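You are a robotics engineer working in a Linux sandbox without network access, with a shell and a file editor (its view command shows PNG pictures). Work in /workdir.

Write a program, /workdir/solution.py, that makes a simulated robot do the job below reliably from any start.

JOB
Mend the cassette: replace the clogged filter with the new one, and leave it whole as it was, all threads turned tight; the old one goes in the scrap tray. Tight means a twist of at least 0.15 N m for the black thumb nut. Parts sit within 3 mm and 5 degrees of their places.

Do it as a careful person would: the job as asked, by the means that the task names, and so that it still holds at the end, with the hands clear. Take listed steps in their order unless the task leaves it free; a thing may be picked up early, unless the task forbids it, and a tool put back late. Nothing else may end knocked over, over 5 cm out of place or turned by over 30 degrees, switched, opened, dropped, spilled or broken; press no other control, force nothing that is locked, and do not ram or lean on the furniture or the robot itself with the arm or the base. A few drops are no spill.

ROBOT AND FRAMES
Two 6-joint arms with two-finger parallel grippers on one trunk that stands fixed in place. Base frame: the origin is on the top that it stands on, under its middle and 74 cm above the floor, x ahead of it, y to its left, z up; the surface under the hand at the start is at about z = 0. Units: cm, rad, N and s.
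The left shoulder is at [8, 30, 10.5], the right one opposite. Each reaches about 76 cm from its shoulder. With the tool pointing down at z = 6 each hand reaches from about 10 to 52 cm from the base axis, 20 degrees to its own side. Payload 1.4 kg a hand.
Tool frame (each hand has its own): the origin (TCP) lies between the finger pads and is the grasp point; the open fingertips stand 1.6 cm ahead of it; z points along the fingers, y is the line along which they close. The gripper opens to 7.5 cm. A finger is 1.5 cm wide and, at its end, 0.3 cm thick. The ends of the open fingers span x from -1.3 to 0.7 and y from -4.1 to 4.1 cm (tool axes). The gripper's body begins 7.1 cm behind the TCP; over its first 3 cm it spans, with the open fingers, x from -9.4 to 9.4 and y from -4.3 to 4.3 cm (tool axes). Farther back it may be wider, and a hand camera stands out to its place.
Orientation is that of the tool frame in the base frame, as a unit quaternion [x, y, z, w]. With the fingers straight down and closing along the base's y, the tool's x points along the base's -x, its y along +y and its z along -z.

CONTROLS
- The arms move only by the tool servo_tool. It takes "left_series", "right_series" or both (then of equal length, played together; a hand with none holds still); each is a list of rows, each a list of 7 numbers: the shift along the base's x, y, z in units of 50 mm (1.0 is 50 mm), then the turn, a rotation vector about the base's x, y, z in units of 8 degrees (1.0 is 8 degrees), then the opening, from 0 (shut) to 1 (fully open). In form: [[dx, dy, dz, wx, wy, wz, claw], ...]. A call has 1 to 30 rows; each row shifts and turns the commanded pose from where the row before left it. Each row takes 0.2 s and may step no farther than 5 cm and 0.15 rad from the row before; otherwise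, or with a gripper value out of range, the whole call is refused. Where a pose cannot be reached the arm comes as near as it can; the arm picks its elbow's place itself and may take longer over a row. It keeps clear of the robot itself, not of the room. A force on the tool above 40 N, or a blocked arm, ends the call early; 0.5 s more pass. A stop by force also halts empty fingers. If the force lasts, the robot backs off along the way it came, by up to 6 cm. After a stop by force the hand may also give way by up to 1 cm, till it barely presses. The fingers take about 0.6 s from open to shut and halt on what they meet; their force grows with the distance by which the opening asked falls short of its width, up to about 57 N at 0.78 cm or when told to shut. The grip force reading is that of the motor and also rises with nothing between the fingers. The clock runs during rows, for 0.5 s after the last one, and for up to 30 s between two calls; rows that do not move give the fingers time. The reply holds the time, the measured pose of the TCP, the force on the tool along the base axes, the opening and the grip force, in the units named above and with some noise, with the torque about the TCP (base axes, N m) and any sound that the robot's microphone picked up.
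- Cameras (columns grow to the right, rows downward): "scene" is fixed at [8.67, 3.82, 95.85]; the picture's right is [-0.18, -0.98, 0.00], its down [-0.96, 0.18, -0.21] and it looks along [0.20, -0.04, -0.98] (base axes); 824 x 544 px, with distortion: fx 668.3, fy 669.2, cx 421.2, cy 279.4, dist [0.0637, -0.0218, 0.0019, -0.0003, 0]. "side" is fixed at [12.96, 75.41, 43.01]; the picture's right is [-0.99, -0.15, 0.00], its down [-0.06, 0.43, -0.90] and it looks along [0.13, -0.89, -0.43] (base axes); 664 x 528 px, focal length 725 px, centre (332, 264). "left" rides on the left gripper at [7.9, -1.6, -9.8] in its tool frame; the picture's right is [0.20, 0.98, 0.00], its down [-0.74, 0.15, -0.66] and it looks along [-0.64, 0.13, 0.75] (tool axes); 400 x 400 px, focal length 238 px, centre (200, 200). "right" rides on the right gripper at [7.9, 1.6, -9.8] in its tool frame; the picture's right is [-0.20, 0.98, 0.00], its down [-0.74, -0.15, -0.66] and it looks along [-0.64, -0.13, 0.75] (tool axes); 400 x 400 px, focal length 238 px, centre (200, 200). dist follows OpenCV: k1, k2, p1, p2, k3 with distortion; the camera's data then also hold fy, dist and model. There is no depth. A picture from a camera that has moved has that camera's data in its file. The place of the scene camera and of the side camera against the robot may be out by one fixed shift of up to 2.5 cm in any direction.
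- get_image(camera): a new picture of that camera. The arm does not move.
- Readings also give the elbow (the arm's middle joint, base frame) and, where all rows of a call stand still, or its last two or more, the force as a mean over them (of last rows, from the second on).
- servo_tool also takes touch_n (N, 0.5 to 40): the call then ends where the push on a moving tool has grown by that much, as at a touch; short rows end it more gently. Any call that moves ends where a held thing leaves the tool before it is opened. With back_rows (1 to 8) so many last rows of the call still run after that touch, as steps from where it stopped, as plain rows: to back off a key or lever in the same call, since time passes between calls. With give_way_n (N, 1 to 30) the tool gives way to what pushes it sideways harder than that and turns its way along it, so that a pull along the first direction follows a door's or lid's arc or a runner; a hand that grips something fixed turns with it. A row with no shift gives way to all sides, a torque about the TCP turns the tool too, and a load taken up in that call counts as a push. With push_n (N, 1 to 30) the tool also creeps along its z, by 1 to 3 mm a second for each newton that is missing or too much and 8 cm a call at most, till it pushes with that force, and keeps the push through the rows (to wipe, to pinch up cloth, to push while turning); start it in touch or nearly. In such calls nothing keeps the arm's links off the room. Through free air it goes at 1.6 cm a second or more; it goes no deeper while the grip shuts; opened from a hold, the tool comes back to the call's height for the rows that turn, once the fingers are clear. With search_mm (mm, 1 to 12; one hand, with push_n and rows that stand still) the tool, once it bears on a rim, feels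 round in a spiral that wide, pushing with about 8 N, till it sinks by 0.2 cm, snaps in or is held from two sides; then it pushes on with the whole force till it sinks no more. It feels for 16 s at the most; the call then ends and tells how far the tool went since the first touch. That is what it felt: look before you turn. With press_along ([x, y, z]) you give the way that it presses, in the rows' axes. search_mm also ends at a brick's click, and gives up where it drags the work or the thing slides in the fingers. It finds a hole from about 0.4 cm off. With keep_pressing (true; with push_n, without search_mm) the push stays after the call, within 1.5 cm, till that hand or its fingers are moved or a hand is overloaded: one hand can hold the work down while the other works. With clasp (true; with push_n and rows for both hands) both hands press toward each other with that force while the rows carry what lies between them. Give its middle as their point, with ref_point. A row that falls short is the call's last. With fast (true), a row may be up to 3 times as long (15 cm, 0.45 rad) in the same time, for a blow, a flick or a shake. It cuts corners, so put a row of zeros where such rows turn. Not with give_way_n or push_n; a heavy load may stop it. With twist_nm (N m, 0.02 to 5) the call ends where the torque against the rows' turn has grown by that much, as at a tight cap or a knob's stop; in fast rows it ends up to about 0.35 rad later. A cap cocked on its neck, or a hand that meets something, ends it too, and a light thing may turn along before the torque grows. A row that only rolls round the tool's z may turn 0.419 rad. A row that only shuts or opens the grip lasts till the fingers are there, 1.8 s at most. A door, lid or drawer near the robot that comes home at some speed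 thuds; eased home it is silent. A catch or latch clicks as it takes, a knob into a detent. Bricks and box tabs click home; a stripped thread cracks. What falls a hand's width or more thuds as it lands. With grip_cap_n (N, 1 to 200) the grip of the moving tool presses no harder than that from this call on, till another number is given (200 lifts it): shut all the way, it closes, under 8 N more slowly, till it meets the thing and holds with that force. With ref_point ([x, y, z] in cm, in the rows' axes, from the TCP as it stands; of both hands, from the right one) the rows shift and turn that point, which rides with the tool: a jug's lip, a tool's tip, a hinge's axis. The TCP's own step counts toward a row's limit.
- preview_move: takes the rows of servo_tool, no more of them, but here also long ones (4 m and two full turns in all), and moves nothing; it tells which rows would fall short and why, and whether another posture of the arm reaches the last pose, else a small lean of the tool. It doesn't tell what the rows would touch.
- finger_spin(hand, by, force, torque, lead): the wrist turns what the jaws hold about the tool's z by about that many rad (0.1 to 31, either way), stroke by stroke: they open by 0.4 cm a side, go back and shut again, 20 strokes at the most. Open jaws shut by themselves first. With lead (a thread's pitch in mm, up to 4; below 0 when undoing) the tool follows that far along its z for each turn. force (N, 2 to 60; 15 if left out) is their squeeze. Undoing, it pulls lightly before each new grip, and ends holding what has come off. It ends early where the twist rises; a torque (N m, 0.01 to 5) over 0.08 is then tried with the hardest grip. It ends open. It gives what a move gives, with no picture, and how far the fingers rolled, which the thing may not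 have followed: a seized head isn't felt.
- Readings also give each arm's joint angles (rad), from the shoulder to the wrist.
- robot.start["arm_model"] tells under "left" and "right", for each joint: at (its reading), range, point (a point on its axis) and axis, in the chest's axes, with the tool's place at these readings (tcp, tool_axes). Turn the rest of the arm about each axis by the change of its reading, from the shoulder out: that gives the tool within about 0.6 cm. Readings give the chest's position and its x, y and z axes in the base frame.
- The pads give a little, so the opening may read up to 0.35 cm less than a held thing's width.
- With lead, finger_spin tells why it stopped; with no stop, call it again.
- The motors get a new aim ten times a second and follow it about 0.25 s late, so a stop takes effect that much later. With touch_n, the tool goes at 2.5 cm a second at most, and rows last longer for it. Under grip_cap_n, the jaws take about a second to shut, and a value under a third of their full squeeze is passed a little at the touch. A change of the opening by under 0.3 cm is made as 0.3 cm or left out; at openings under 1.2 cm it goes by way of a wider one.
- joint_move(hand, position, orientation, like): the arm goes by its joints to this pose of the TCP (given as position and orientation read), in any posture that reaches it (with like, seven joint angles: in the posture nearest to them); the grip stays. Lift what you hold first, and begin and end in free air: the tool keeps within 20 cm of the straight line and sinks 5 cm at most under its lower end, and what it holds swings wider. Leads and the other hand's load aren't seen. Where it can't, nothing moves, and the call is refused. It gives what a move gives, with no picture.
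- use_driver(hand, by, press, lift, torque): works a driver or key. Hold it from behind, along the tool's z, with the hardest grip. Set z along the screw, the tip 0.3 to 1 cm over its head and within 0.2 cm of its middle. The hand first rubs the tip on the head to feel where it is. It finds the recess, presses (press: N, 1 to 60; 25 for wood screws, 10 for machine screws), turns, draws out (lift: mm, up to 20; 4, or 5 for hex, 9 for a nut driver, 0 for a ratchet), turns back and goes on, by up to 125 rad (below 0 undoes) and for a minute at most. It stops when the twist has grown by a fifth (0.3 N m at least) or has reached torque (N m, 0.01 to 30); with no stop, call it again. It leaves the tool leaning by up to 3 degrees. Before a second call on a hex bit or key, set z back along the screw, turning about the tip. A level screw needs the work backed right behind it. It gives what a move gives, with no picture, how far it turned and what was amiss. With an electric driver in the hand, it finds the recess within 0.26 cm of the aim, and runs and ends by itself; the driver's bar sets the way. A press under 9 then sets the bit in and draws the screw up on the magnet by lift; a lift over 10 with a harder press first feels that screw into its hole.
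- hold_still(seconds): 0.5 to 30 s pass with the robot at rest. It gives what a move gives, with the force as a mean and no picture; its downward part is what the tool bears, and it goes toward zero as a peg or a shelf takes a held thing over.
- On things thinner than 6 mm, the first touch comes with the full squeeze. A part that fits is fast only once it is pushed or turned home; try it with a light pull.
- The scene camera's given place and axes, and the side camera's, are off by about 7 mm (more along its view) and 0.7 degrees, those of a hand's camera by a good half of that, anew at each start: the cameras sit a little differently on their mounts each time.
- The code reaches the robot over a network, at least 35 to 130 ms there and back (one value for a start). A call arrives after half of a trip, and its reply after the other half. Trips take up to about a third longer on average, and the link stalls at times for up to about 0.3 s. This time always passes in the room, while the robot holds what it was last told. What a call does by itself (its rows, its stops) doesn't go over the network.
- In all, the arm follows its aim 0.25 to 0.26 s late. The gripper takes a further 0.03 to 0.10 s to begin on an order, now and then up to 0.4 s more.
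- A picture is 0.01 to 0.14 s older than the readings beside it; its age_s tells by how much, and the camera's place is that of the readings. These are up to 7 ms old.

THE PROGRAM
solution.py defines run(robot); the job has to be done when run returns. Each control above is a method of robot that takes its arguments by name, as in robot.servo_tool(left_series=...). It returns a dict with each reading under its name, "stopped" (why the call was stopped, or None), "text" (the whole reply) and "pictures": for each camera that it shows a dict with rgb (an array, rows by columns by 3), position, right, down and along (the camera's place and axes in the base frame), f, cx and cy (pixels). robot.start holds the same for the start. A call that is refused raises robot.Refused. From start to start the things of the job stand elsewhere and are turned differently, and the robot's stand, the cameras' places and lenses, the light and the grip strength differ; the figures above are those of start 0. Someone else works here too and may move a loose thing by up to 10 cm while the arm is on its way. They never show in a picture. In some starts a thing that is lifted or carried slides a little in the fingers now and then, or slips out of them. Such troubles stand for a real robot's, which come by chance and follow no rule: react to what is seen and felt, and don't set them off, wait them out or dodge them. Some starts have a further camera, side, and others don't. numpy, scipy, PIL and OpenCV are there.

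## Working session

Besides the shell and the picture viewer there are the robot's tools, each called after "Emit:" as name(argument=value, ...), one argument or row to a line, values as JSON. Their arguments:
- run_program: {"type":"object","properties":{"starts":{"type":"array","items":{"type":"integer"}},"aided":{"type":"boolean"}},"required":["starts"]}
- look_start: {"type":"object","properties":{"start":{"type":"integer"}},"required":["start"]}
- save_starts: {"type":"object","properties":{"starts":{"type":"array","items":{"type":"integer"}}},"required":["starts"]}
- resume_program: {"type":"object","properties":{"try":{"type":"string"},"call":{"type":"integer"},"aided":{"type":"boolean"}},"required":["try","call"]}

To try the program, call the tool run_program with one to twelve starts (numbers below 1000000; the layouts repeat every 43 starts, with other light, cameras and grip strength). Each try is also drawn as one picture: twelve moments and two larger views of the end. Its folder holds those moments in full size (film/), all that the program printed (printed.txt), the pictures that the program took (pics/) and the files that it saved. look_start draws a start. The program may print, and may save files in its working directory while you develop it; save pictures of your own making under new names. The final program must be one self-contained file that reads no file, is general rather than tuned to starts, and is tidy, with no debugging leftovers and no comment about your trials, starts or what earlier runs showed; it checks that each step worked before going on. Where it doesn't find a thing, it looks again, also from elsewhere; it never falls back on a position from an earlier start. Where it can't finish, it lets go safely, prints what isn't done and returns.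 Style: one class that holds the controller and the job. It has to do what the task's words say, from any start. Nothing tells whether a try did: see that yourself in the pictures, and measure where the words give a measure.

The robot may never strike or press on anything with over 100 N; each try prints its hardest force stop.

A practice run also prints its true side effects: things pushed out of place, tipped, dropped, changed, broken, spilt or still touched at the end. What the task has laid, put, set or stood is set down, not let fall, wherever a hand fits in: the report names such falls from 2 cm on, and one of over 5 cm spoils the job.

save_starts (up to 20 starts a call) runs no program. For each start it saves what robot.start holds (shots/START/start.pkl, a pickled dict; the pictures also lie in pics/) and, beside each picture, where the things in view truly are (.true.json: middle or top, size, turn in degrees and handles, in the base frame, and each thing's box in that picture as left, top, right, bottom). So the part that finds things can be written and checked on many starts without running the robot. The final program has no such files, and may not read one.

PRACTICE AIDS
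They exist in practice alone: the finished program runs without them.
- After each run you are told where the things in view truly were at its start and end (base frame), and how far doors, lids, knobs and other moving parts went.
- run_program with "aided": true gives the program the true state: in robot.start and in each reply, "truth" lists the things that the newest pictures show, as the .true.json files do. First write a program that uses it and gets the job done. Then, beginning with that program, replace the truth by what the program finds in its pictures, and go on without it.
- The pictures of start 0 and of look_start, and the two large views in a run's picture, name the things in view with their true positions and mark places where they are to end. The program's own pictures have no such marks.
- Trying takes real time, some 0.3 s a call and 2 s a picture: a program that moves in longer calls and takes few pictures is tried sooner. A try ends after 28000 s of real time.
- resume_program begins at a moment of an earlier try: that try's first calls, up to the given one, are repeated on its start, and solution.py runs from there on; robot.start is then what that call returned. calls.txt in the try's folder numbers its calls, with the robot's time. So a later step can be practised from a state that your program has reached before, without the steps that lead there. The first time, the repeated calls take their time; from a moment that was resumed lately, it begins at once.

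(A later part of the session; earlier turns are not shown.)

```bash
cd /workdir; for f in w/e10.py w/e11.py w/e12.py; do echo "## $f"; cat $f | cut -c1-220; done; grep -ln "finger_spin" w/*.py; for r in 015 016 017 018 019 020; do echo $r; wc -l runs/${r}_start0/*.txt | head -3; done
```

```text
## w/e10.py
def exp(x):
    x.setup(0);h='right';x.open[h]=0
    R=Rot.from_quat([0,0,0,1]).as_matrix()
    st,log=load('012')
    G=[toolT(o,h) for n,t,k,o in log if n=='servo_tool' and k.get('grip_cap_n')==20][0]
    def zt(z,dx=0,dy=0): 
        T=G.copy();T[:3,3]+=[dx,dy,z];return T
    def tr():
        x.pic('left');o=x.log[-1][3];t={t['name']:t for t in o['truth'] if 'centre' in t}
        f=t['cassette frame'];g=t['grille']
        print('    frame',f['centre'],f['yaw'],f['tilt'],'grille',g['centre'],g['yaw'],g['tilt'],'d',np.array(g['centre'])-f['centre'])
    for dx,dy in [(0,0),(.15,0),(0,.15),(-.25,0),(0,-.3),(.4,0)]:
        print('offset',dx,dy)
        x.to(h,zt(4.5,dx,dy),2);x.to(h,zt(3.3,dx,dy),5,tol=.04);print('   ',err6(G)[:3]*0+x.read(h)[:3,3]-G[:3,3]);tr()
        for i in range(3):
            x.rel(h,(0,0,-.4),step=.2);print('   ',x.read(h)[:3,3]-G[:3,3],x.last[h+'_contact_force'],x.last['stopped'])
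        tr()
        x.rel(h,(0,0,2),step=.5)
## w/e11.py
def exp(x):
    x.setup();rng=np.random.default_rng(1)
    t=x.truth('cassette frame')[0];W=T_(Rz(np.radians(t['yaw'])),t['centre'][:2]+[0])
    for h in ('left','right'):
        home=x.read(h);n=0
        while n<32:
            hd=rng.uniform(-np.pi,np.pi);z=rng.uniform(10,15)
            R=Rot.from_rotvec(np.r_[rng.normal(0,.2,2)*(n%3==2),0]).as_matrix()@tool_R(hd)
            aim=W@[rng.uniform(-6,6),rng.uniform(-3,3),4.3,1]
            C=T_(R,(0,0,z))@x.he[h];d=C[:3,:3]@[0,-.35,1];hit=C[:3,3]+d*(4.3-C[2,3])/d[2]
            T=T_(R,(aim[0]-hit[0],aim[1]-hit[1],z))
            if x.solve(h,T) is None or T[0,3]>42 or (T@[-4.4,0,-10,1])[0]>44: continue
            x.travel(h,T);x.pic(h,'cal');n+=1
            if n%4==0:
                for k in range(2):
                    x.rel(h,rng.normal(0,.6,3));x.pic(h,'near')
        x.travel(h,T_(tool_R(0),(30,30*np.sign(home[1,3]),12)))
## w/e12.py
def exp(x):
    x.setup(0);h='right';x.open[h]=0
    st,log=load('012')
    G=[toolT(o,h) for n,t,k,o in log if n=='servo_tool' and k.get('grip_cap_n')==20][0]
    def zt(z,dx=0,dy=0,a=0): 
        T=G.copy();T[:3,3]+=[dx,dy,z];T[:3,:3]=Rz(np.radians(a))@T[:3,:3];return T
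    def tr():
        x.pic('left');o=x.log[-1][3];t={t['name']:t for t in o['truth'] if 'centre' in t}
        print('    ',[(n[:3],t[n]['centre'],t[n]['yaw'],t[n]['tilt']) for n in ('cassette frame','dust screen','grille') if n in t])
    x.rel(h,(0,0,0),grip_cap_n=40)
    for dx,dy,a in [(.25,0,0),(0,.3,0),(-.15,-.15,.5),(0,0,1.2),(.1,.2,-1)]:
        print('offset',dx,dy,a)
        x.to(h,zt(4.5,dx,dy,a),2);x.to(h,zt(3.1,dx,dy,a),5,tol=.04);print('   ',x.read(h)[:3,3]-G[:3,3]);tr()
        o=x.call('servo_tool','search',right_series=[[0]*7]*3,push_n=6,search_mm=4,press_along=[0,0,-1]);x.show(h);x.said(o)
        print('   ',x.read(h)[:3,3]-G[:3,3])
        tr();x.pic(h)
        x.rel(h,(0,0,4.5-x.read(h)[2,3]+G[2,3]),step=.5)
w/e3.py
w/e6.py
w/t5.py
015
  316 runs/015_start0/calls.txt
   35 runs/015_start0/dbg.txt
    0 runs/015_start0/printed.txt
016
  57 runs/016_start0/calls.txt
  46 runs/016_start0/dbg.txt
   0 runs/016_start0/printed.txt
017
  55 runs/017_start0/calls.txt
  30 runs/017_start0/dbg.txt
   0 runs/017_start0/printed.txt
018
  66 runs/018_start0/calls.txt
  50 runs/018_start0/dbg.txt
   0 runs/018_start0/printed.txt
019
  325 runs/019_start0/calls.txt
   49 runs/019_start0/dbg.txt
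    0 runs/019_start0/printed.txt
020
  378 runs/020_start0/calls.txt
   27 runs/020_start0/dbg.txt
    0 runs/020_start0/printed.txt
```

```bash
cd /workdir; for f in w/e7.py w/e8.py w/e9.py; do echo "## $f"; cat $f | cut -c1-200; done; cut -c1-190 runs/016_start0/dbg.txt | head -50; cut -c1-190 runs/017_start0/dbg.txt
```

```text
## w/e7.py
def exp(x):
    x.setup(0);h='left';x.open[h]=0
    W=T_(Rz(np.radians(-103)),(28.8,-1.2,0))
    x.E[h]=T_(Rot.from_rotvec(np.radians([.8,1,0])).as_matrix());x.E[h][:3,3]=x.read(h)[:3,3]+[0,.4,-.2]-x.E[h][:3,:3]@x.read(h)[:3,3]
    at=lambda a,b,z,hd=0:W@T_(tool_R(np.radians(hd)),(a,b,z))
    x.look(h,W);x.tr('nut','frame')
    x.to(h,at(-10,0,8,165),4,tol=.05);x.look(h,W);x.tr('nut','frame')
    x.to(h,at(-10,0,7.7,165),4,tol=.05);x.look(h,W);x.tr('nut','frame')
    for i in range(4):
        x.rel(h,(0,0,-.25));x.show(h,'down');x.look(h,W);x.tr('nut','frame')
    for i in range(8):
        o=x.roll(h,.4,0.006,per=.4);x.show(h);x.said(o)
        x.pic(h);x.tr('nut','frame')
## w/e8.py
def exp(x):
    x.setup(0);h='right'
    W=T_(Rz(np.radians(-103)),(28.8,-1.2,0))
    x.setE(h,[.41,-.51,-.18],[-2.44,-1.01,-2.28])
    at=lambda a,b,z,hd=0:W@T_(tool_R(np.radians(hd)),(a,b,z))
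    x.look(h,W)
    z=6.15
    for i in range(12):
        x.to(h,at(10,0,z,42),2,tol=.15)
        o=x.stroke(h,-3.7,-.059);z=min(z+.059,6.75);x.show(h)
        x.look(h,W);x.tr('nut','frame')
    x.to(h,at(10,0,z,42),3,tol=.1)
    x.rel(h,(0,0,0),g=0,grip_cap_n=25)
    x.rel(h,(0,0,3),step=.5);x.look(h,W);x.tr('nut','frame')
    x.to(h,T_(tool_R(0),(18,-20,9)),1)
    x.to(h,T_(tool_R(0),(18,-20,2.1)),3)
    x.rel(h,(0,0,-.3))
    x.rel(h,(0,0,0),g=.6,still=1);x.rel(h,(0,0,8));x.pic(h);x.tr('nut')
    for a in [(10,0,9,150),(10,0,9,100),(0,0,12,180),(0,0,12,90)]:
        x.to(h,at(*a),2,g=1);x.look(h,W)
## w/e9.py
def exp(x):
    x.setup(0);h='right'
    W=T_(Rz(np.radians(-88)),(25.6,-3.6,0))
    x.setE(h,[.41,-.51,-.18],[-2.44,-1.01,-2.28])
    x.setE('left',[0,.4,-.2],[.8,1.1,0])
    at=lambda a,b,z,hd=0:W@T_(tool_R(np.radians(hd)),(a,b,z))
    x.show(h);x.look(h,W)
    x.to(h,at(0,0,11,180),3,g=1);x.look(h,W);x.show(h)
    x.to(h,at(0,0,7,180),3,g=1);x.look(h,W)
    x.to(h,at(0,0,4.3,180),3,g=1);x.look(h,W)
    x.to(h,at(0,0,4.3,180),3,g=1);x.look(h,W)
    x.rel(h,(0,0,0),g=0,grip_cap_n=20,still=2);x.show(h);x.look(h,W);x.tr('grille','screen','filter','frame')
    x.to('left',T_(tool_R(np.radians(-80)),(22,8,13)),2,g=1)
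    for i in range(4):
        x.rel(h,(0,0,1),step=.3);x.show(h);x.pic(h);x.tr('grille','screen','filter','frame');x.pic('left')
    x.rel(h,(0,0,3));x.show(h);x.pic(h);x.pic('left');x.pic('side');x.tr('grille','screen','filter','frame')
   look 222 0.98 [0.39 0.42 0.19 1.97 0.1  0.01] [  27.     -0.06 -111.86]
   look 255 0.98 [ 0.04 -0.07  0.03  0.06 -0.1  -0.05] [  27.     -0.04 -112.19]
   look 245 0.98 [-0.04 -0.    0.02  0.12  0.07 -0.01] [  27.01   -0.05 -112.23]
   look 249 1.00 [ 0.06  0.04  0.01 -0.13 -0.04  0.02] [  27.01   -0.09 -112.36]
   look 250 1.00 [-0.66 -0.45  0.17 -1.49  1.36  2.3 ] [  27.17   -0.05 -112.07]
   look 251 0.98 [0.01 0.14 0.03 0.1  0.11 0.05] [  27.04    0.01 -112.51]
MARK cal call 18 t 51.60
 t 60.40 [30.63  9.2   9.05] tilt [-0.67 -0.2 ] head 36.0 F [ 2.7 -2.2  1.5] T [ 0.01  0.01 -0.05] gap 4.50 0.10 
   look 118 0.96 [-0.07 -0.05 -0.01  0.    0.12  0.  ] [  26.98    0.04 -112.36]
[30.78  9.29  3.5 ]
 t 62.20 [30.55  9.2   6.26] tilt [-0.75 -0.26] head 36.3 F [ 0.4 -0.2  3.3] T [0.01 0.1  0.01] gap 4.50 0.10 
 t 66.20 [30.7   9.11  6.15] tilt [-0.27 -0.56] head 36.1 F [ 1.1 -0.2 -0.8] T [-0.04 -0.01 -0.01] gap 4.50 0.10 
   look 112 0.94 [ 0.    0.01 -0.   -0.    0.05  0.02] [  26.98    0.04 -112.35]
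grip t 68.00 [30.7   9.11  6.15] tilt [-0.27 -0.59] head 36.1 F [ 1.7 -2.  -1. ] T [ 0.03  0.06 -0.01] gap 2.42 36.10 
   look 112 0.97 [ 0.04  0.05 -0.01 -0.01  0.02 -0.09] [  26.99    0.03 -112.42]
MARK grip call 33 t 68.00
press t 69.10 [30.67  9.16  6.15] tilt [-0.28 -0.59] head 36.1 F [ 1.8 -0.2  1.3] T [ 0.02  0.01 -0.04] gap 2.42 35.90 
press t 69.90 [30.68  9.16  6.13] tilt [-0.27 -0.59] head 36.1 F [ 2.4 -0.9  1.9] T [ 0.11  0.07 -0.01] gap 2.42 36.10 
press t 70.70 [30.66  9.17  6.11] tilt [-0.29 -0.58] head 36.1 F [ 3.7 -2.2  6.2] T [0.22 0.12 0.01] gap 2.42 35.90 
press t 71.50 [30.69  9.15  6.08] tilt [-0.26 -0.6 ] head 36.1 F [ 4.4 -3.5  7.9] T [0.32 0.11 0.05] gap 2.42 36.10 
undo t 72.50 [30.64  9.12  6.03] tilt [ 0.43 -0.72] head 41.6 F [ 3.6 -2.3  6.3] T [ 0.16 -0.06  0.01] gap 2.35 32.90 
   look 108 0.97 [-0.02 -0.   -0.09 -0.09  0.01 -0.04] [  26.99    0.04 -112.47]
undo t 73.70 [30.71  9.13  6.04] tilt [ 0.03 -0.55] head 46.2 F [ 5.4 -4.   7.7] T [ 0.11  0.2  -0.19] gap 2.35 31.30 
   look 106 0.97 [-0.05  0.04 -0.08  0.02 -0.    0.01] [  27.02    0.06 -112.45]
undo t 74.90 [30.72  9.12  6.06] tilt [-0.37 -0.33] head 51.6 F [ 2.1 -2.3  5.9] T [ 0.05 -0.14 -0.14] gap 2.35 32.00 
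   look 104 0.97 [-0.01 -0.   -0.06 -0.01 -0.03  0.01] [  27.02    0.07 -112.45]
undo t 76.00 [30.73  9.11  6.08] tilt [-0.23 -0.37] head 58.0 F [ 2.8 -3.6  7.2] T [ 0.22  0.19 -0.09] gap 2.35 31.10 
   look 107 0.96 [-0.   -0.01 -0.03 -0.02  0.02  0.03] [  27.02    0.07 -112.42]
undo t 77.10 [30.74  9.13  6.09] tilt [ 0.   -0.53] head 63.9 F [ 3.2 -3.4  6.9] T [ 0.23  0.24 -0.11] gap 2.35 31.50 
   look 106 0.97 [-0.03 -0.   -0.02 -0.01  0.04  0.06] [  27.03    0.1  -112.36]
    truth [('black', 31.2, 9.3, 5.0, -92.0, 0), ('black', 23.6, -9.2, 5.0, -112.0, 0), ('casse', 27.4, 0.0, 2.8, -112.0, 0)]
tight 0.2 t 81.50 [31.07  9.53  6.06] tilt [ 0.25 -0.24] head 26.5 F [-4.   2.4  1.7] T [-0.13  0.14  0.19] gap 2.35 31.70 
   look 116 0.97 [-0.48 -0.47 -0.05 -0.07  0.06 -4.4 ] [  26.83    0.62 -116.66]
    truth [('black', 31.7, 9.6, 5.0, -130.0, 0), ('black', 22.7, -8.3, 5.0, -117.0, 0), ('casse', 27.2, 0.6, 2.8, -117.0, 0)]
tight 0.2 t 85.50 [31.11  9.31  6.08] tilt [0.68 0.05] head -12.9 F [-5.4  5.4  1.3] T [-0.33  0.    0.2 ] gap 2.35 31.50 
   look 131 0.08 [ 0.09 -0.16 -0.   -0.    0.01 -2.09] [  26.83    0.62 -116.66]
    truth [('black', 31.8, 9.3, 5.0, -169.0, 0), ('black', 14.3, -0.4, 5.0, -151.0, 0), ('casse', 23.0, 4.5, 2.8, -151.0, 0)]
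tight 0.3 t 88.30 [31.15  9.15  6.1 ] tilt [0.67 0.64] head -53.5 F [-0.1  1.1  4.2] T [-0.25  0.23  0.28] gap 2.35 30.80 
   look 168 0.03 [-0.14  0.04  0.   -0.   -0.   -0.19] [  26.83    0.62 -116.66]
    truth [('black', 31.7, 9.1, 5.0, 150.0, 1), ('black', 12.1, 12.7, 5.0, 170.0, 1), ('casse', 21.9, 10.9, 2.8, 170.0, 1)]
tight 0.5 t 91.00 [31.06  9.38  6.1 ] tilt [0.75 1.47] head -93.8 F [ 4.8 -3.7  3.7] T [-0.09  0.1   0.18] gap 2.35 31.00 
   look 53 0.11 [-0.08  0.18  0.   -0.01 -0.    0.97] [  26.83    0.62 -116.66]
    truth [('black', 31.6, 9.2, 5.0, 110.0, 0), ('black', 18.8, 24.7, 5.0, 129.0, 0), ('casse', 25.2, 16.9, 2.8, 129.0, 0)]
tight 0.8 t 93.80 [30.87  9.61  6.02] tilt [0.8  1.32] head -133.8 F [ 3.6 -2.1  3.9] T [-0.15  0.04  0.21] gap 2.35 31.30 
   look 54 0.06 [-0.05 -0.07 -0.01 -0.   -0.    1.23] [  26.83    0.62 -116.66]
    truth [('black', 31.2, 9.6, 5.0, 70.0, 0), ('black', 31.3, 29.6, 5.0, 90.0, 0), ('casse', 31.3, 19.6, 2.8, 90.0, 0)]
push t 69.70 [30.63  9.15  5.98] tilt [ 0.04 -0.94] head 36.2 F [ 4.4 -2.1 14.8] T [0.47 0.17 0.03] gap 2.40 55.50 
   look 112 0.97 [ 0.02 -0.06 -0.18 -0.15 -0.01 -0.24] [  26.95    0.03 -112.66]
    truth [('black', 31.2, 9.2, 5.0, -113.0, 0), ('black', 23.5, -9.2, 5.0, -113.0, 0), ('casse', 27.4, 0.0, 2.8, -113.0, 0)]
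undo t 71.50 [30.65  8.99  5.84] tilt [ 1.09 -2.65] head 64.0 F [ 1.7  2.1 21.3] T [ 0.64  0.43 -0.13] gap 2.33 51.20 
   look 108 0.97 [ 0.09 -0.01 -0.19 -0.05 -0.06  0.07] [  26.93   -0.03 -112.57]
    truth [('black', 31.2, 9.2, 5.0, -93.0, 0), ('black', 23.5, -9.2, 5.0, -113.0, 0), ('casse', 27.4, 0.0, 2.8, -113.0, 0)]
tight 0.1 t 76.90 [30.57  9.    5.7 ] tilt [ 0.71 -3.87] head 40.8 F [-3.7  5.2 24.7] T [0.59 0.48 0.08] gap 2.35 52.20 
   look 111 0.96 [ 0.07 -0.08 -0.29 -0.36 -0.09 -0.48] [  26.9    -0.09 -112.96]
    truth [('black', 31.2, 9.2, 5.0, -116.0, 0), ('black', 23.5, -9.3, 5.0, -113.0, 0), ('casse', 27.4, 0.0, 2.8, -113.0, 0)]
   still t 78.60 [30.63  8.98  5.82] tilt [ 0.89 -4.09] head 40.8 F [-2.7  4.8 23.7] T [0.62 0.47 0.08] gap 2.35 53.00 
tight 0.2 t 82.30 [30.78  9.14  5.89] tilt [ 0.3  -4.26] head 15.9 F [ 0.7  1.2 26.8] T [0.67 0.29 0.14] gap 2.35 53.30 
   look 131 0.98 [-0.14  0.22 -0.09  0.1   0.06  0.2 ] [  27.11   -0.06 -112.76]
    truth [('black', 31.2, 9.1, 5.0, -142.0, 0), ('black', 23.5, -9.3, 5.0, -113.0, 0), ('casse', 27.4, -0.1, 2.8, -113.0, 0)]
   still t 84.10 [30.73  9.12  5.89] tilt [ 0.23 -4.25] head 15.9 F [ 0.7  2.9 26.3] T [0.59 0.35 0.12] gap 2.35 52.50 
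tight 0.2 t 88.20 [30.64  9.17  5.84] tilt [ 0.02 -3.82] head -9.4 F [-3.   3.1 23.2] T [0.72 0.29 0.23] gap 2.35 52.60 
   look 135 0.99 [ 0.08 -0.24 -0.09  0.12 -0.04 -1.15] [  26.91   -0.05 -113.85]
    truth [('black', 31.2, 9.1, 5.0, -167.0, 0), ('black', 23.1, -9.2, 5.0, -114.0, 0), ('casse', 27.1, 0.0, 2.8, -114.0, 0)]
   still t 89.90 [30.68  9.16  5.87] tilt [ 0.02 -3.83] head -9.4 F [-1.9  2.2 23.9] T [0.64 0.15 0.19] gap 2.35 52.40 
tight 0.3 t 94.00 [30.17  9.07  5.86] tilt [-0.83 -3.17] head -34.1 F [-3.6  0.3 24.4] T [ 0.59 -0.01  0.35] gap 2.35 52.40 
   look 147 0.08 [ 0.2  -0.02 -0.01 -0.04 -0.02  1.49] [  26.91   -0.05 -113.85]
    truth [('black', 30.6, 8.8, 5.0, 168.0, 0), ('black', 17.4, -6.2, 5.0, -131.0, 0), ('casse', 24.0, 1.3, 2.8, -131.0, 0)]
   still t 95.70 [30.19  9.09  5.86] tilt [-0.83 -3.17] head -34.5 F [-3.2  0.8 23.9] T [ 0.52 -0.11  0.28] gap 2.35 51.50 
tight 0.4 t 99.30 [30.36  9.52  5.84] tilt [-0.96 -1.52] head -60.1 F [-3.8  1.2 23.4] T [ 0.03 -0.11  0.31] gap 2.33 51.00 
   look 187 0.03 [-0.03 -0.05 -0.   -0.   -0.    0.24] [  26.91   -0.05 -113.85]
    truth [('black', 30.8, 9.3, 5.0, 143.0, 0), ('black', 13.9, -1.4, 5.0, -148.0, 0), ('casse', 22.3, 3.9, 2.8, -148.0, 0)]
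   still t 101.10 [30.39  9.53  5.84] tilt [-0.96 -1.53] head -60.4 F [-4.1  1.3 24. ] T [0.07 0.   0.32] gap 2.33 51.20 
tight 0.6 t 103.50 [30.63  9.82  5.77] tilt [-0.34  0.05] head -86.7 F [-3.2 -2.  24. ] T [-0.06  0.08  0.27] gap 2.33 51.30 
   look 66 0.05 [-0.01  0.15  0.    0.   -0.    1.66] [  26.91   -0.05 -113.85]
    truth [('black', 31.0, 9.5, 5.0, 116.0, 0), ('black', 13.2, 0.4, 5.0, -153.0, 0), ('casse', 22.1, 4.9, 2.8, -153.0, 0)]
   still t 105.20 [30.64  9.82  5.77] tilt [-0.34  0.06] head -87.0 F [-2.8 -0.4 24.7] T [-0.13  0.17  0.19] gap 2.33 51.70 
```

```bash
cd /workdir; cut -c1-190 runs/018_start0/dbg.txt | grep -v look | head -40; cut -c1-170 runs/019_start0/dbg.txt | grep -v look| head -50; cut -c1-170 runs/020_start0/dbg.txt | grep -v look; ls runs/010_start0; cut -c1-150 runs/010_start0/printed.txt | grep -v "^ *look" | tail -40
```

```text
     servo [ 0.02 -0.07 -0.01  0.21 -0.19 -0.2 ] [-0.37  0.39 -0.06 -0.86  0.2  -0.31]
     servo [-0.1  -0.08 -0.03  0.03 -0.09  0.07] [-0.34 -0.96  0.78 -1.02  0.03  0.07]
     servo [-0.17 -0.14 -0.02 -0.34  0.42 -0.04] [ 0.1  -0.94  0.85 -0.56  0.22 -0.01]
     servo [ 0.06  0.06  0.1   0.07 -0.13 -0.01] [ 0.01 -0.52  0.59  0.48  0.15  0.33]
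     servo [ 0.08 -0.03  0.17  0.24 -0.21 -0.31] [-0.45 -0.96  0.57 -0.48 -0.19 -0.21]
     servo [-0.    0.01  0.02  0.05  0.01  0.11] [-0.46 -0.97  0.24  0.31 -0.3   0.21]
     servo [ 0.01  0.01 -0.12 -0.12  0.2  -0.08] [ 0.02 -0.66 -0.02  0.29 -0.38 -0.32]
     servo [ 0.01 -0.01 -0.01 -0.04  0.05  0.01] [-0.31  0.65 -0.16 -0.02 -0.37  0.  ]
hold t 84.10 [23.05 -9.2   6.1 ] tilt [-0.24  0.1 ] head -22.4 F [-1.1 -0.6  1.3] T [-0.03 -0.01  0.07] gap 2.50 21.70 
MARK held call 46 t 84.10
step t 86.40 [30.77  9.21  6.15] tilt [-0.28 -0.51] head 27.5 F [-4.7  2.4 -0.9] T [0.2  0.08 0.26] gap 2.40 56.00 
step t 87.60 [30.99  9.14  6.14] tilt [-0.14 -0.2 ] head 16.7 F [-4.1  4.   0.2] T [-0.06  0.08  0.24] gap 2.40 56.40 
    truth [('black', 31.6, 9.1, 5.0, -132.0, 0), ('black', 23.5, -9.2, 5.0, -113.0, 0)]
step t 88.90 [31.22  9.01  6.15] tilt [ 0.49 -0.31] head 8.0 F [-1.7  2.   0.8] T [0.07 0.24 0.37] gap 2.40 56.00 
step t 90.10 [31.21  9.03  6.17] tilt [ 0.69 -0.54] head -2.3 F [-2.1  2.8  0.1] T [-0.05  0.18  0.44] gap 2.40 55.70 
    truth [('black', 31.9, 9.0, 5.0, -151.0, 0), ('black', 23.4, -9.1, 5.0, -113.0, 0)]
step t 91.50 [31.41  8.81  6.22] tilt [ 1.06 -0.82] head -12.1 F [-0.9  1.9 -0.1] T [-0.13  0.14  0.58] gap 2.40 56.40 
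step t 92.70 [31.43  8.75  6.3 ] tilt [ 1.3  -0.98] head -21.6 F [0.6 1.  0.1] T [-0.17  0.1   0.69] gap 2.40 55.70 
    truth [('black', 32.2, 8.6, 5.1, -170.0, 1), ('black', 23.0, -9.1, 5.1, -113.0, 1)]
step t 94.20 [31.41  8.74  6.25] tilt [ 0.97 -0.84] head -32.8 F [-5.7  4.7 -0.4] T [-0.12 -0.16  0.66] gap 2.48 57.10 
step t 95.40 [31.08  9.    6.29] tilt [ 0.39 -0.17] head -44.2 F [ 5.1 -1.5  0.1] T [-0.26 -0.03  0.35] gap 2.45 57.10 
    truth [('black', 31.7, 8.8, 5.1, -173.0, 1), ('black', 22.7, -9.0, 5.1, -113.0, 1)]
step t 96.70 [31.09  8.9   6.17] tilt [ 0.51 -0.77] head -55.1 F [ 4.6 -2.7 -0.1] T [-0.05 -0.1   0.06] gap 2.35 52.80 
step t 98.10 [30.9   9.02  6.18] tilt [ 0.21 -0.3 ] head -59.8 F [4.5 0.7 0.8] T [-0.34  0.21  0.39] gap 2.30 50.20 
    truth [('black', 31.3, 9.1, 5.0, -171.0, 0), ('black', 22.9, -9.0, 5.1, -113.0, 0)]
step t 99.40 [31.3   8.69  6.2 ] tilt [ 1.7  -1.47] head -69.5 F [ 3.1 -0.4  1.8] T [-0.04  0.26  0.8 ] gap 2.33 51.90 
step t 100.60 [31.37  8.53  6.26] tilt [ 1.81 -1.89] head -80.9 F [ 7.2 -5.8  3.4] T [-0.05  0.12  0.85] gap 2.38 54.80 
    truth [('black', 31.9, 8.7, 5.1, 175.0, 2), ('black', 22.5, -8.9, 5.1, -113.0, 2)]
step t 101.50 [31.39  8.49  6.22] tilt [ 1.74 -1.75] head -82.7 F [ 3.7 -2.9  2.7] T [-0.15  0.    0.81] gap 2.40 55.30  left hand out of reach, approached as far as the arm can: row 1 (row 
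Traceback (most recent call last):
  File "solution.py", line 516, in run
    try: exp(x)
         ~~~^^^
  File "solution.py", line 561, in exp
    x.send(h,arc(x,h,p,6.15,6.15,hd,-.17,.057));hd-=.17;x.show(h,'step')
    ~~~~~~^^^^^^^^^^^^^^^^^^^^^^^^^^^^^^^^^^^^^
  File "solution.py", line 328, in send
    self.take_reading(self.robot.servo_tool(**{hand + "_series": rows}, **options))
                      ~~~~~~~~~~~~~~~~~~~~~^^^^^^^^^^^^^^^^^^^^^^^^^^^^^^^^^^^^^^^
  File "solution.py", line 484, in f
yaw -112 turner left roll towards holder -65
{'stopped': None, 'text': 'left hand would fall short: row 1 (row 1: joint 6 at its end (1 is at the shoulder); short by 0.3 cm and 2.094 rad; another posture of the arm 
   holder   60   .    .    .    .    .    .    .    .    .  
{'stopped': None, 'text': 'left hand would fall short: row 1 (row 1: the arm would meet the other arm; short by 0.1 cm and 0.454 rad; no clear posture reaches the last po
   holder   90   .    0.1  .    .    .    .    .    .    .  
   holder  120   .    0.0  0.1  .    .    .    .    .    .  
yaw -112 turner right roll towards holder 15
   holder -120   .    .    .    .    .    .    ?    ?    ?  
   holder  -90   .    .    .    .    .    .    ?    ?    ?  
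   holder  -60   .    .    .    .    .    .    ?    ?    ?  
   holder  -30   .    .    .    .    .    .    ?    ?    ?  
   holder    0   .    .    .    .    .    0.0  ?    ?    ?  
yaw -45 turner left roll towards holder 15
   holder  -30   .    .    .    .    .    .    .    .    .  
   holder    0   .    .    .    .    .    .    .    .    .  
   holder   30   .    .    .    .    .    .    .    .    .  
   holder   60   .    .    .    .    .    .    .    .    .  
   holder   90   .    .    9.3  .    .    .    .    .    .  
   holder  120   .    .    9.5  9.0  8.6  5.0  .    .    .  
yaw -45 turner right roll towards holder 86
   holder -120   .    .    .    .    .    .    ?    ?    ?  
   holder  -90   .    .    .    .    .    .    ?    ?    ?  
   holder   60   .    .    .    .    .    .    ?    ?    ?  
   holder   90   .    .    .    .    9.4  9.5  ?    ?    ?  
   holder  120   .    .    .    .    9.0  9.1  ?    ?    ?  
yaw -150 turner left roll towards holder -100
   holder   90   .    .    .    .    .    .    .    .    .  
   holder  120   .    .    .    .    .    .    .    .    .  
yaw -150 turner right roll towards holder -34
   holder -120   .    .    .    .    .    ?    ?    ?    ?  
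   holder  -90   .    .    .    .    .    ?    ?    ?    ?  
   holder  -60   .    .    .    .    .    ?    ?    ?    ?  
   holder  -30   .    .    .    .    .    ?    ?    ?    ?  
   holder    0   .    .    .    .    .    ?    ?    ?    ?  
   holder   30   .    .    .    .    2.9  ?    ?    ?    ?  
yaw -15 turner left roll towards holder 55
   holder  -60   .    .   11.1  9.9  .    .    .    .    .  
   holder  -30   .    .   14.9 11.0  .    .    .    .    .  
   holder    0   .    .   15.2 14.6 10.6  .    .    .    .  
   holder   30   .    .   15.5 15.2 15.0 11.2  .    .    .  
   holder   60   .    .   15.8 15.5 15.3  .   11.2  .    .  
   holder   90  14.1 15.0 15.8 15.7 15.6 15.3 14.2 10.8  5.1
yaw -15 turner right roll towards holder 112
   holder -120   .    .    .    .    .    5.0  ?    ?    ?  
   holder    0   .    .    .    .    .   14.1  ?    ?    ?  
   holder   30   .    .    .    .    .   15.1  ?    ?    ?  
   holder   60  11.1 14.8 15.2 15.6 15.4 15.9  ?    ?    ?  
   holder   90   9.9 11.0 14.9 15.1 15.1 15.7  ?    ?    ?  
   holder  120   .    .   10.9 14.4 15.4 14.9  ?    ?    ?  
MARK cal call 22 t 371.90
pre t 386.30 [25.26 -3.49  5.14] tilt [0.13 0.13] head 92.7 F [ 0.9  0.8 -3. ] T [ 0.01 -0.03  0.04] gap 7.50 0.00 
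grip t 388.70 [25.27 -3.38  5.29] tilt [0.27 0.34] head 92.5 F [ 0.6 -0.1  0. ] T [-0.01  0.02  0.06] gap 5.58 10.00 
    truth [('grill', 25.7, -3.4, 7.2, -88.0, 0), ('dust ', 25.6, -3.5, 3.1, -88.0, 0), ('clogg', 25.5, -3.6, 1.9, -88.0, 0), ('new f', 32.1, 24.4, 0.8, -151.0, 0), ('cass
put t 399.60 [15.52 -7.89  1.7 ] tilt [0.   0.07] head 91.9 F [-0.2 -0.2  3.9] T [0.04 0.01 0.01] gap 5.58 9.60 
    truth [('grill', 15.9, -8.0, 0.4, -88.0, 0), ('dust ', 25.6, -3.5, 3.1, -88.0, 0), ('clogg', 25.6, -3.6, 1.9, -88.0, 0), ('new f', 32.1, 24.4, 0.8, -151.0, 0), ('cass
MARK grille off call 61 t 425.00
pre t 437.00 [25.05 -3.63  4.29] tilt [-0.35 -0.13] head 92.6 F [-3.2 -5.4 -0.6] T [-0.02 -0.03  0.01] gap 7.47 0.00 
grip t 439.40 [25.16 -3.41  4.21] tilt [-0.38  0.03] head 92.6 F [-2.  -2.7 -0.1] T [-0.01 -0.08 -0.07] gap 5.55 10.30 
    truth [('grill', 15.9, -8.0, 0.4, -88.0, 0), ('dust ', 25.6, -3.4, 7.5, -88.0, 0), ('clogg', 25.6, -3.6, 1.9, -88.0, 0), ('new f', 32.1, 24.4, 0.8, -151.0, 0), ('cass
put t 452.80 [15.45 -8.04  2.39] tilt [-0.36 -0.56] head 92.0 F [-0.3 -0.9  3.9] T [0.03 0.01 0.01] gap 5.55 10.90 
    truth [('grill', 16.7, -8.0, 0.4, -88.0, 0), ('dust ', 16.4, -8.1, 1.2, -89.0, 0), ('clogg', 25.6, -3.6, 1.9, -88.0, 0), ('new f', 32.1, 24.4, 0.8, -151.0, 0), ('cass
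MARK screen off call 101 t 478.10
pre t 489.40 [25.2  -3.59  3.01] tilt [-0.09  0.07] head 92.4 F [ 3.2  4.1 -1. ] T [-0.03  0.06 -0.06] gap 7.45 0.10 
grip t 492.20 [25.17 -3.54  3.15] tilt [0.16 0.19] head 92.6 F [1.9 2.8 0.5] T [ 0.02  0.06 -0.03] gap 4.95 11.60 
    truth [('grill', 16.7, -8.0, 0.4, -88.0, 0), ('dust ', 16.4, -8.1, 1.2, -89.0, 0), ('clogg', 25.6, -3.5, 7.3, -88.0, 0), ('new f', 32.1, 24.4, 0.8, -151.0, 0), ('cass
put t 527.40 [ 33.54 -22.32   2.52] tilt [0.39 1.28] head 88.2 F [3.6 1.3 3.6] T [0.11 0.12 0.08] gap 4.97 8.30 
    truth [('grill', 16.7, -8.0, 0.4, -88.0, 0), ('dust ', 16.4, -8.1, 1.2, -89.0, 0), ('clogg', 34.0, -22.6, 2.6, -92.0, 10), ('new f', 32.1, 24.4, 0.8, -151.0, 0), ('ca
MARK old out call 148 t 552.00
calls.txt
dbg.txt
film
film.png
log.pkl
pics
printed.txt
solution.py
```

```bash
cd /workdir; for r in 008 009 010 011; do echo "## $r"; sed -n '/^def exp/,/^def /p' runs/${r}_start0/solution.py | head -22 | cut -c1-170; cut -c1-200 runs/${r}_start0/dbg.txt | grep -v "look" | tail -22; done 2>&1 | head -130
```

```text
## 008
def exp(x):
    x.setup(0);h='left'
    W=T_(Rz(np.radians(-103)),(28.7,-0.9,0))
    x.E[h]=T_(Rot.from_rotvec(np.radians([.8,1,0])).as_matrix());x.E[h][:3,3]=x.read(h)[:3,3]+[0,.4,-.2]-x.E[h][:3,:3]@x.read(h)[:3,3]
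    at=lambda a,b,z,hd=0:W@T_(tool_R(np.radians(hd)),(a,b,z))
    x.look(h,W)
    z=6.7
    for i in range(14):
        x.to(h,at(-10,0,z,-35),3,tol=.15)
        o=x.rel(h,(0,0,0),g=0,still=1,grip_cap_n=25)
        o=x.roll(h,-3.6,-0.057,per=.4);z+=0.057
        x.pic(h);x.tr('nut','frame')
        o=x.rel(h,(0,0,0),g=0.55,still=1)
        o=x.roll(h,3.6,per=.4)
        x.look(h,W);x.tr('nut','frame')
        t=[t for t in x.log[-1][3]['truth'] if 'nut' in t['name'] and t['centre'][1]>0]
        if not t or t[0]['tilt']>4 or t[0]['centre'][2]<5.5: break
   truth [('casset', 28.8, -1.1, 2.8, -103.0, 0), ('black ', 31.1, 8.6, 5.6, 1.0, 0), ('black ', 26.5, -10.9, 5.0, -103.0, 0)]
   truth [('casset', 28.8, -1.1, 2.8, -103.0, 0), ('black ', 31.1, 8.6, 5.6, 1.0, 0), ('black ', 26.5, -10.9, 5.0, -103.0, 0)]
   truth [('casset', 28.9, -1.2, 2.8, -103.0, 0), ('black ', 31.4, 8.2, 6.3, -153.0, 1), ('black ', 26.5, -10.9, 5.0, -103.0, 0)]
   truth [('casset', 28.9, -1.2, 2.8, -103.0, 0), ('black ', 31.3, 7.1, 5.3, 156.0, 28), ('black ', 26.5, -10.9, 5.0, -103.0, 0)]
## 009
def exp(x):
    x.setup(0);h='left'
    W=T_(Rz(np.radians(-103)),(28.8,-1.1,0))
    x.E[h]=T_(Rot.from_rotvec(np.radians([.8,1,0])).as_matrix());x.E[h][:3,3]=x.read(h)[:3,3]+[0,.4,-.2]-x.E[h][:3,:3]@x.read(h)[:3,3]
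    at=lambda a,b,z,hd=0:W@T_(tool_R(np.radians(hd)),(a,b,z))
    x.look(h,W)
    x.to(h,at(-10,0,6.7,-35),4,tol=.08)
    o=x.rel(h,(0,0,0),g=0,still=1,grip_cap_n=25)
    for i in range(9):
        o=x.roll(h,-.4,-0.006,per=.4);x.show(h);x.said(o)
        x.pic(h);x.tr('nut','frame')
    x.rel(h,(0,0,3));x.look(h,W);x.tr('nut','frame')
    x.to(h,T_(tool_R(0),(22,16,8)),1)
    x.to(h,T_(tool_R(0),(22,16,2.6)),3)
    o=x.rel(h,(0,0,-2),touch_n=4,step=.3);x.show(h,'touch');x.pic(h);x.tr('nut')
    x.rel(h,(0,0,0),g=.6,still=1);x.rel(h,(0,0,5));x.pic(h);x.tr('nut')
    x.to(h,T_(tool_R(0),(30,30,12)),1,g=1)
    h='right'
    x.to(h,at(10,0,11,45),2);x.look(h,W)
    x.to(h,at(10,0,8.5,45));x.look(h,W)
    x.to(h,at(10,0,6.2,45),g=0.55);x.look(h,W)
    x.to(h,at(10,0,6.2,120))
   truth [('casset', 28.8, -1.2, 2.8, -103.0, 0), ('black ', 31.2, 8.3, 6.6, 115.0, 1), ('black ', 26.5, -10.9, 5.0, -103.0, 0)]
             t=155.9 [31.37  7.73  7.52] z [1.26 0.33] head -1.1 F [ 7.8 -6.4  2.4] T [-0.01  0.09 -0.09] gap 2.5 21.3 None []
   >> {'stopped': None, 'time_s': 155.9}
   truth [('casset', 28.8, -1.2, 2.8, -103.0, 0), ('black ', 31.3, 8.1, 6.3, 137.0, 1), ('black ', 26.5, -10.9, 5.0, -103.0, 0)]
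             t=156.9 [31.32  7.88  7.54] z [0.74 0.38] head 21.9 F [ 8.5 -5.8  2.3] T [ 0.16  0.01 -0.09] gap 2.5 21.2 None []
   >> {'stopped': None, 'time_s': 156.9}
   truth [('casset', 28.8, -1.2, 2.8, -103.0, 0), ('black ', 31.2, 8.3, 6.3, 161.0, 1), ('black ', 26.5, -10.9, 5.0, -103.0, 0)]
             t=157.9 [31.24  8.01  7.56] z [0.17 0.19] head 45.0 F [ 8.6 -5.2  2.4] T [ 0.07  0.08 -0.1 ] gap 2.5 21.8 None []
   >> {'stopped': None, 'time_s': 157.9}
   truth [('casset', 28.8, -1.2, 2.8, -103.0, 0), ('black ', 31.1, 8.4, 6.3, -176.0, 1), ('black ', 26.5, -10.9, 5.0, -103.0, 0)]
             t=158.8 [31.25  7.96  7.59] z [ 0.03 -0.25] head 67.7 F [ 5.7 -3.9  1.2] T [ 0.06 -0.03 -0.13] gap 2.5 21.6 None []
   >> {'stopped': None, 'time_s': 158.8}
   truth [('casset', 28.8, -1.2, 2.8, -103.0, 0), ('black ', 31.1, 8.3, 6.3, -154.0, 1), ('black ', 26.5, -10.9, 5.0, -103.0, 0)]
   truth [('casset', 28.8, -1.2, 2.8, -103.0, 0), ('black ', 31.1, 8.4, 8.8, -153.0, 1), ('black ', 26.5, -10.9, 5.0, -103.0, 0)]
to 0 [-0.18 -0.02 -0.7   0.25  0.6  -1.37] None
touch        t=166.9 [22.14 15.47  2.05] z [ 0.8  -0.69] head 0.0 F [ 0.  -0.8 -0.1] T [-0.03  0.06  0.01] gap 2.5 21.2 stopped in row 4 (left hand): the force on the tool changed by as much as was as
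   truth [('black ', 22.1, 15.9, 0.9, 139.0, 0), ('black ', 26.5, -10.9, 5.0, -103.0, 0)]
   truth [('black ', 22.1, 15.8, 0.7, 139.0, 0), ('black ', 26.5, -10.9, 5.0, -103.0, 0)]
to 0 [ 0.09  0.01 -0.46 -0.88 -1.12 -0.09] None
   >> {'stopped': 'the arm has no room for the strokes', 'time_s': 224.3, 'fingers rolled': -2.147, 'strokes': 5}
             t=224.3 [25.77 -9.54  6.04] z [-1.78  0.73] head 170.4 F [2.9 2.5 2.9] T [0.07 0.1  0.03] gap 2.38 21.1 the arm has no room for the strokes []
   truth [('casset', 28.8, -0.7, 2.8, -103.0, 0), ('black ', 22.1, 15.8, 0.7, 139.0, 0), ('black ', 26.6, -10.5, 5.0, 17.0, 0)]
## 010
def exp(x):
    x.setup(0);h='left';x.open[h]=0
    W=T_(Rz(np.radians(-103)),(28.8,-1.2,0))
    x.E[h]=T_(Rot.from_rotvec(np.radians([.8,1,0])).as_matrix());x.E[h][:3,3]=x.read(h)[:3,3]+[0,.4,-.2]-x.E[h][:3,:3]@x.read(h)[:3,3]
    at=lambda a,b,z,hd=0:W@T_(tool_R(np.radians(hd)),(a,b,z))
    x.look(h,W);x.tr('nut','frame')
    x.to(h,at(-10,0,8,165),4,tol=.05);x.look(h,W);x.tr('nut','frame')
    x.to(h,at(-10,0,7.7,165),4,tol=.05);x.look(h,W);x.tr('nut','frame')
    for i in range(4):
        x.rel(h,(0,0,-.25));x.show(h,'down');x.look(h,W);x.tr('nut','frame')
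    for i in range(8):
        o=x.roll(h,.4,0.006,per=.4);x.show(h);x.said(o)
        x.pic(h);x.tr('nut','frame')
   truth [('casset', 28.8, -1.1, 2.8, -103.0, 0), ('black ', 31.1, 8.6, 5.6, 179.0, 0), ('black ', 26.5, -10.8, 5.0, -103.0, 0)]
             t=173.1 [31.03  8.2   6.72] z [ 0.59 -0.84] head 17.1 F [-5.3  3.4 -1.2] T [-0.09 -0.15  0.11] gap 2.5 21.6 None []
   >> {'stopped': None, 'time_s': 173.1}
   truth [('casset', 28.8, -1.1, 2.8, -103.0, 0), ('black ', 31.1, 8.6, 5.6, 157.0, 0), ('black ', 26.5, -10.8, 5.0, -103.0, 0)]
             t=174.0 [31.05  8.13  6.74] z [ 0.75 -1.07] head -5.6 F [-0.6  1.2  1.8] T [0.19 0.16 0.15] gap 2.5 21.6 None []
   >> {'stopped': None, 'time_s': 174.0}
   truth [('casset', 28.8, -1.1, 2.8, -103.0, 0), ('black ', 31.1, 8.6, 5.6, 134.0, 0), ('black ', 26.5, -10.8, 5.0, -103.0, 0)]
             t=174.9 [31.02  8.16  6.74] z [ 1.08 -0.87] head -28.6 F [-3.3  3.8 -0.2] T [0.02 0.2  0.13] gap 2.5 21.6 None []
   >> {'stopped': None, 'time_s': 174.9}
   truth [('casset', 28.8, -1.1, 2.8, -103.0, 0), ('black ', 31.1, 8.6, 5.6, 111.0, 0), ('black ', 26.5, -10.8, 5.0, -103.0, 0)]
             t=175.8 [31.02  8.08  6.78] z [ 1.03 -0.76] head -51.7 F [ 1.7 -2.7  2. ] T [ 0.   -0.04  0.13] gap 2.5 21.2 None []
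   >> {'stopped': None, 'time_s': 175.8}
   truth [('casset', 28.8, -1.1, 2.8, -103.0, 0), ('black ', 31.1, 8.6, 5.6, 88.0, 0), ('black ', 26.5, -10.8, 5.0, -103.0, 0)]
             t=176.9 [31.09  8.04  6.82] z [ 0.87 -0.37] head -74.4 F [ 7.2 -5.8  5. ] T [-0.04  0.29  0.11] gap 2.5 21.8 None []
   >> {'stopped': None, 'time_s': 176.9}
   truth [('casset', 28.9, -1.1, 2.8, -103.0, 0), ('black ', 31.2, 8.6, 5.6, 66.0, 0), ('black ', 26.5, -10.8, 5.0, -103.0, 0)]
             t=177.8 [31.07  8.04  6.82] z [ 1.36 -0.33] head -97.5 F [-0.6  1.1  2.4] T [-0.12 -0.04  0.12] gap 2.5 21.0 None []
   >> {'stopped': None, 'time_s': 177.8}
   truth [('casset', 28.9, -1.1, 2.8, -103.0, 0), ('black ', 31.2, 8.6, 5.5, 43.0, 0), ('black ', 26.5, -10.8, 5.0, -103.0, 0)]
             t=178.7 [31.14  8.09  6.86] z [ 1.35 -0.28] head -120.4 F [ 3.5 -5.1  5.8] T [0.04 0.   0.11] gap 2.5 21.1 None []
   >> {'stopped': None, 'time_s': 178.7}
   truth [('casset', 28.9, -1.1, 2.8, -103.0, 0), ('black ', 31.2, 8.6, 5.5, 20.0, 0), ('black ', 26.5, -10.8, 5.0, -103.0, 0)]
## 011
def exp(x):
    x.setup(0);h='right'
    W=T_(Rz(np.radians(-103)),(28.8,-1.2,0))
    x.setE(h,[.41,-.51,-.18],[-2.44,-1.01,-2.28])
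    at=lambda a,b,z,hd=0:W@T_(tool_R(np.radians(hd)),(a,b,z))
    x.look(h,W)
    z=6.15
    for i in range(12):
        x.to(h,at(10,0,z,42),2,tol=.15)
        o=x.stroke(h,-3.7,-.059);z=min(z+.059,6.75);x.show(h)
        x.look(h,W);x.tr('nut','frame')
    x.to(h,at(10,0,z,42),3,tol=.1)
    x.rel(h,(0,0,0),g=0,grip_cap_n=25)
    x.rel(h,(0,0,3),step=.5);x.look(h,W);x.tr('nut','frame')
    x.to(h,T_(tool_R(0),(18,-20,9)),1)
    x.to(h,T_(tool_R(0),(18,-20,2.1)),3)
    x.rel(h,(0,0,-.3))
    x.rel(h,(0,0,0),g=.6,still=1);x.rel(h,(0,0,8));x.pic(h);x.tr('nut')
    for a in [(10,0,9,150),(10,0,9,100),(0,0,12,180),(0,0,12,90)]:
        x.to(h,at(*a),2,g=1);x.look(h,W)
   truth [('casset', 26.8, -1.4, 2.8, -92.0, 0), ('black ', 22.1, 15.8, 0.7, 139.0, 0), ('black ', 26.4, -11.4, 5.2, 19.0, 0)]
             t=227.4 [ 26.25 -11.     6.68] z [-0.92  1.9 ] head -47.0 F [7.2 5.2 2.1] T [0.08 0.03 0.09] gap 3.85 0.0 None []
   truth [('casset', 26.8, -1.8, 2.8, -91.0, 0), ('black ', 22.1, 15.8, 0.7, 139.0, 0), ('black ', 26.6, -11.8, 5.3, -130.0, 0)]
             t=235.2 [ 26.34 -11.06   6.7 ] z [-0.72  2.42] head -45.9 F [ 3.2  1.2 -0.6] T [0.06 0.04 0.11] gap 3.88 0.1 None []
   truth [('casset', 26.6, -1.9, 2.8, -90.0, 0), ('black ', 22.1, 15.8, 0.7, 139.0, 0), ('black ', 26.5, -11.9, 5.3, 81.0, 0)]
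             t=243.1 [ 26.26 -11.51   6.73] z [-1.13  2.34] head -45.4 F [7.3 4.  2.1] T [-0.08  0.11  0.13] gap 3.9 0.2 None []
```

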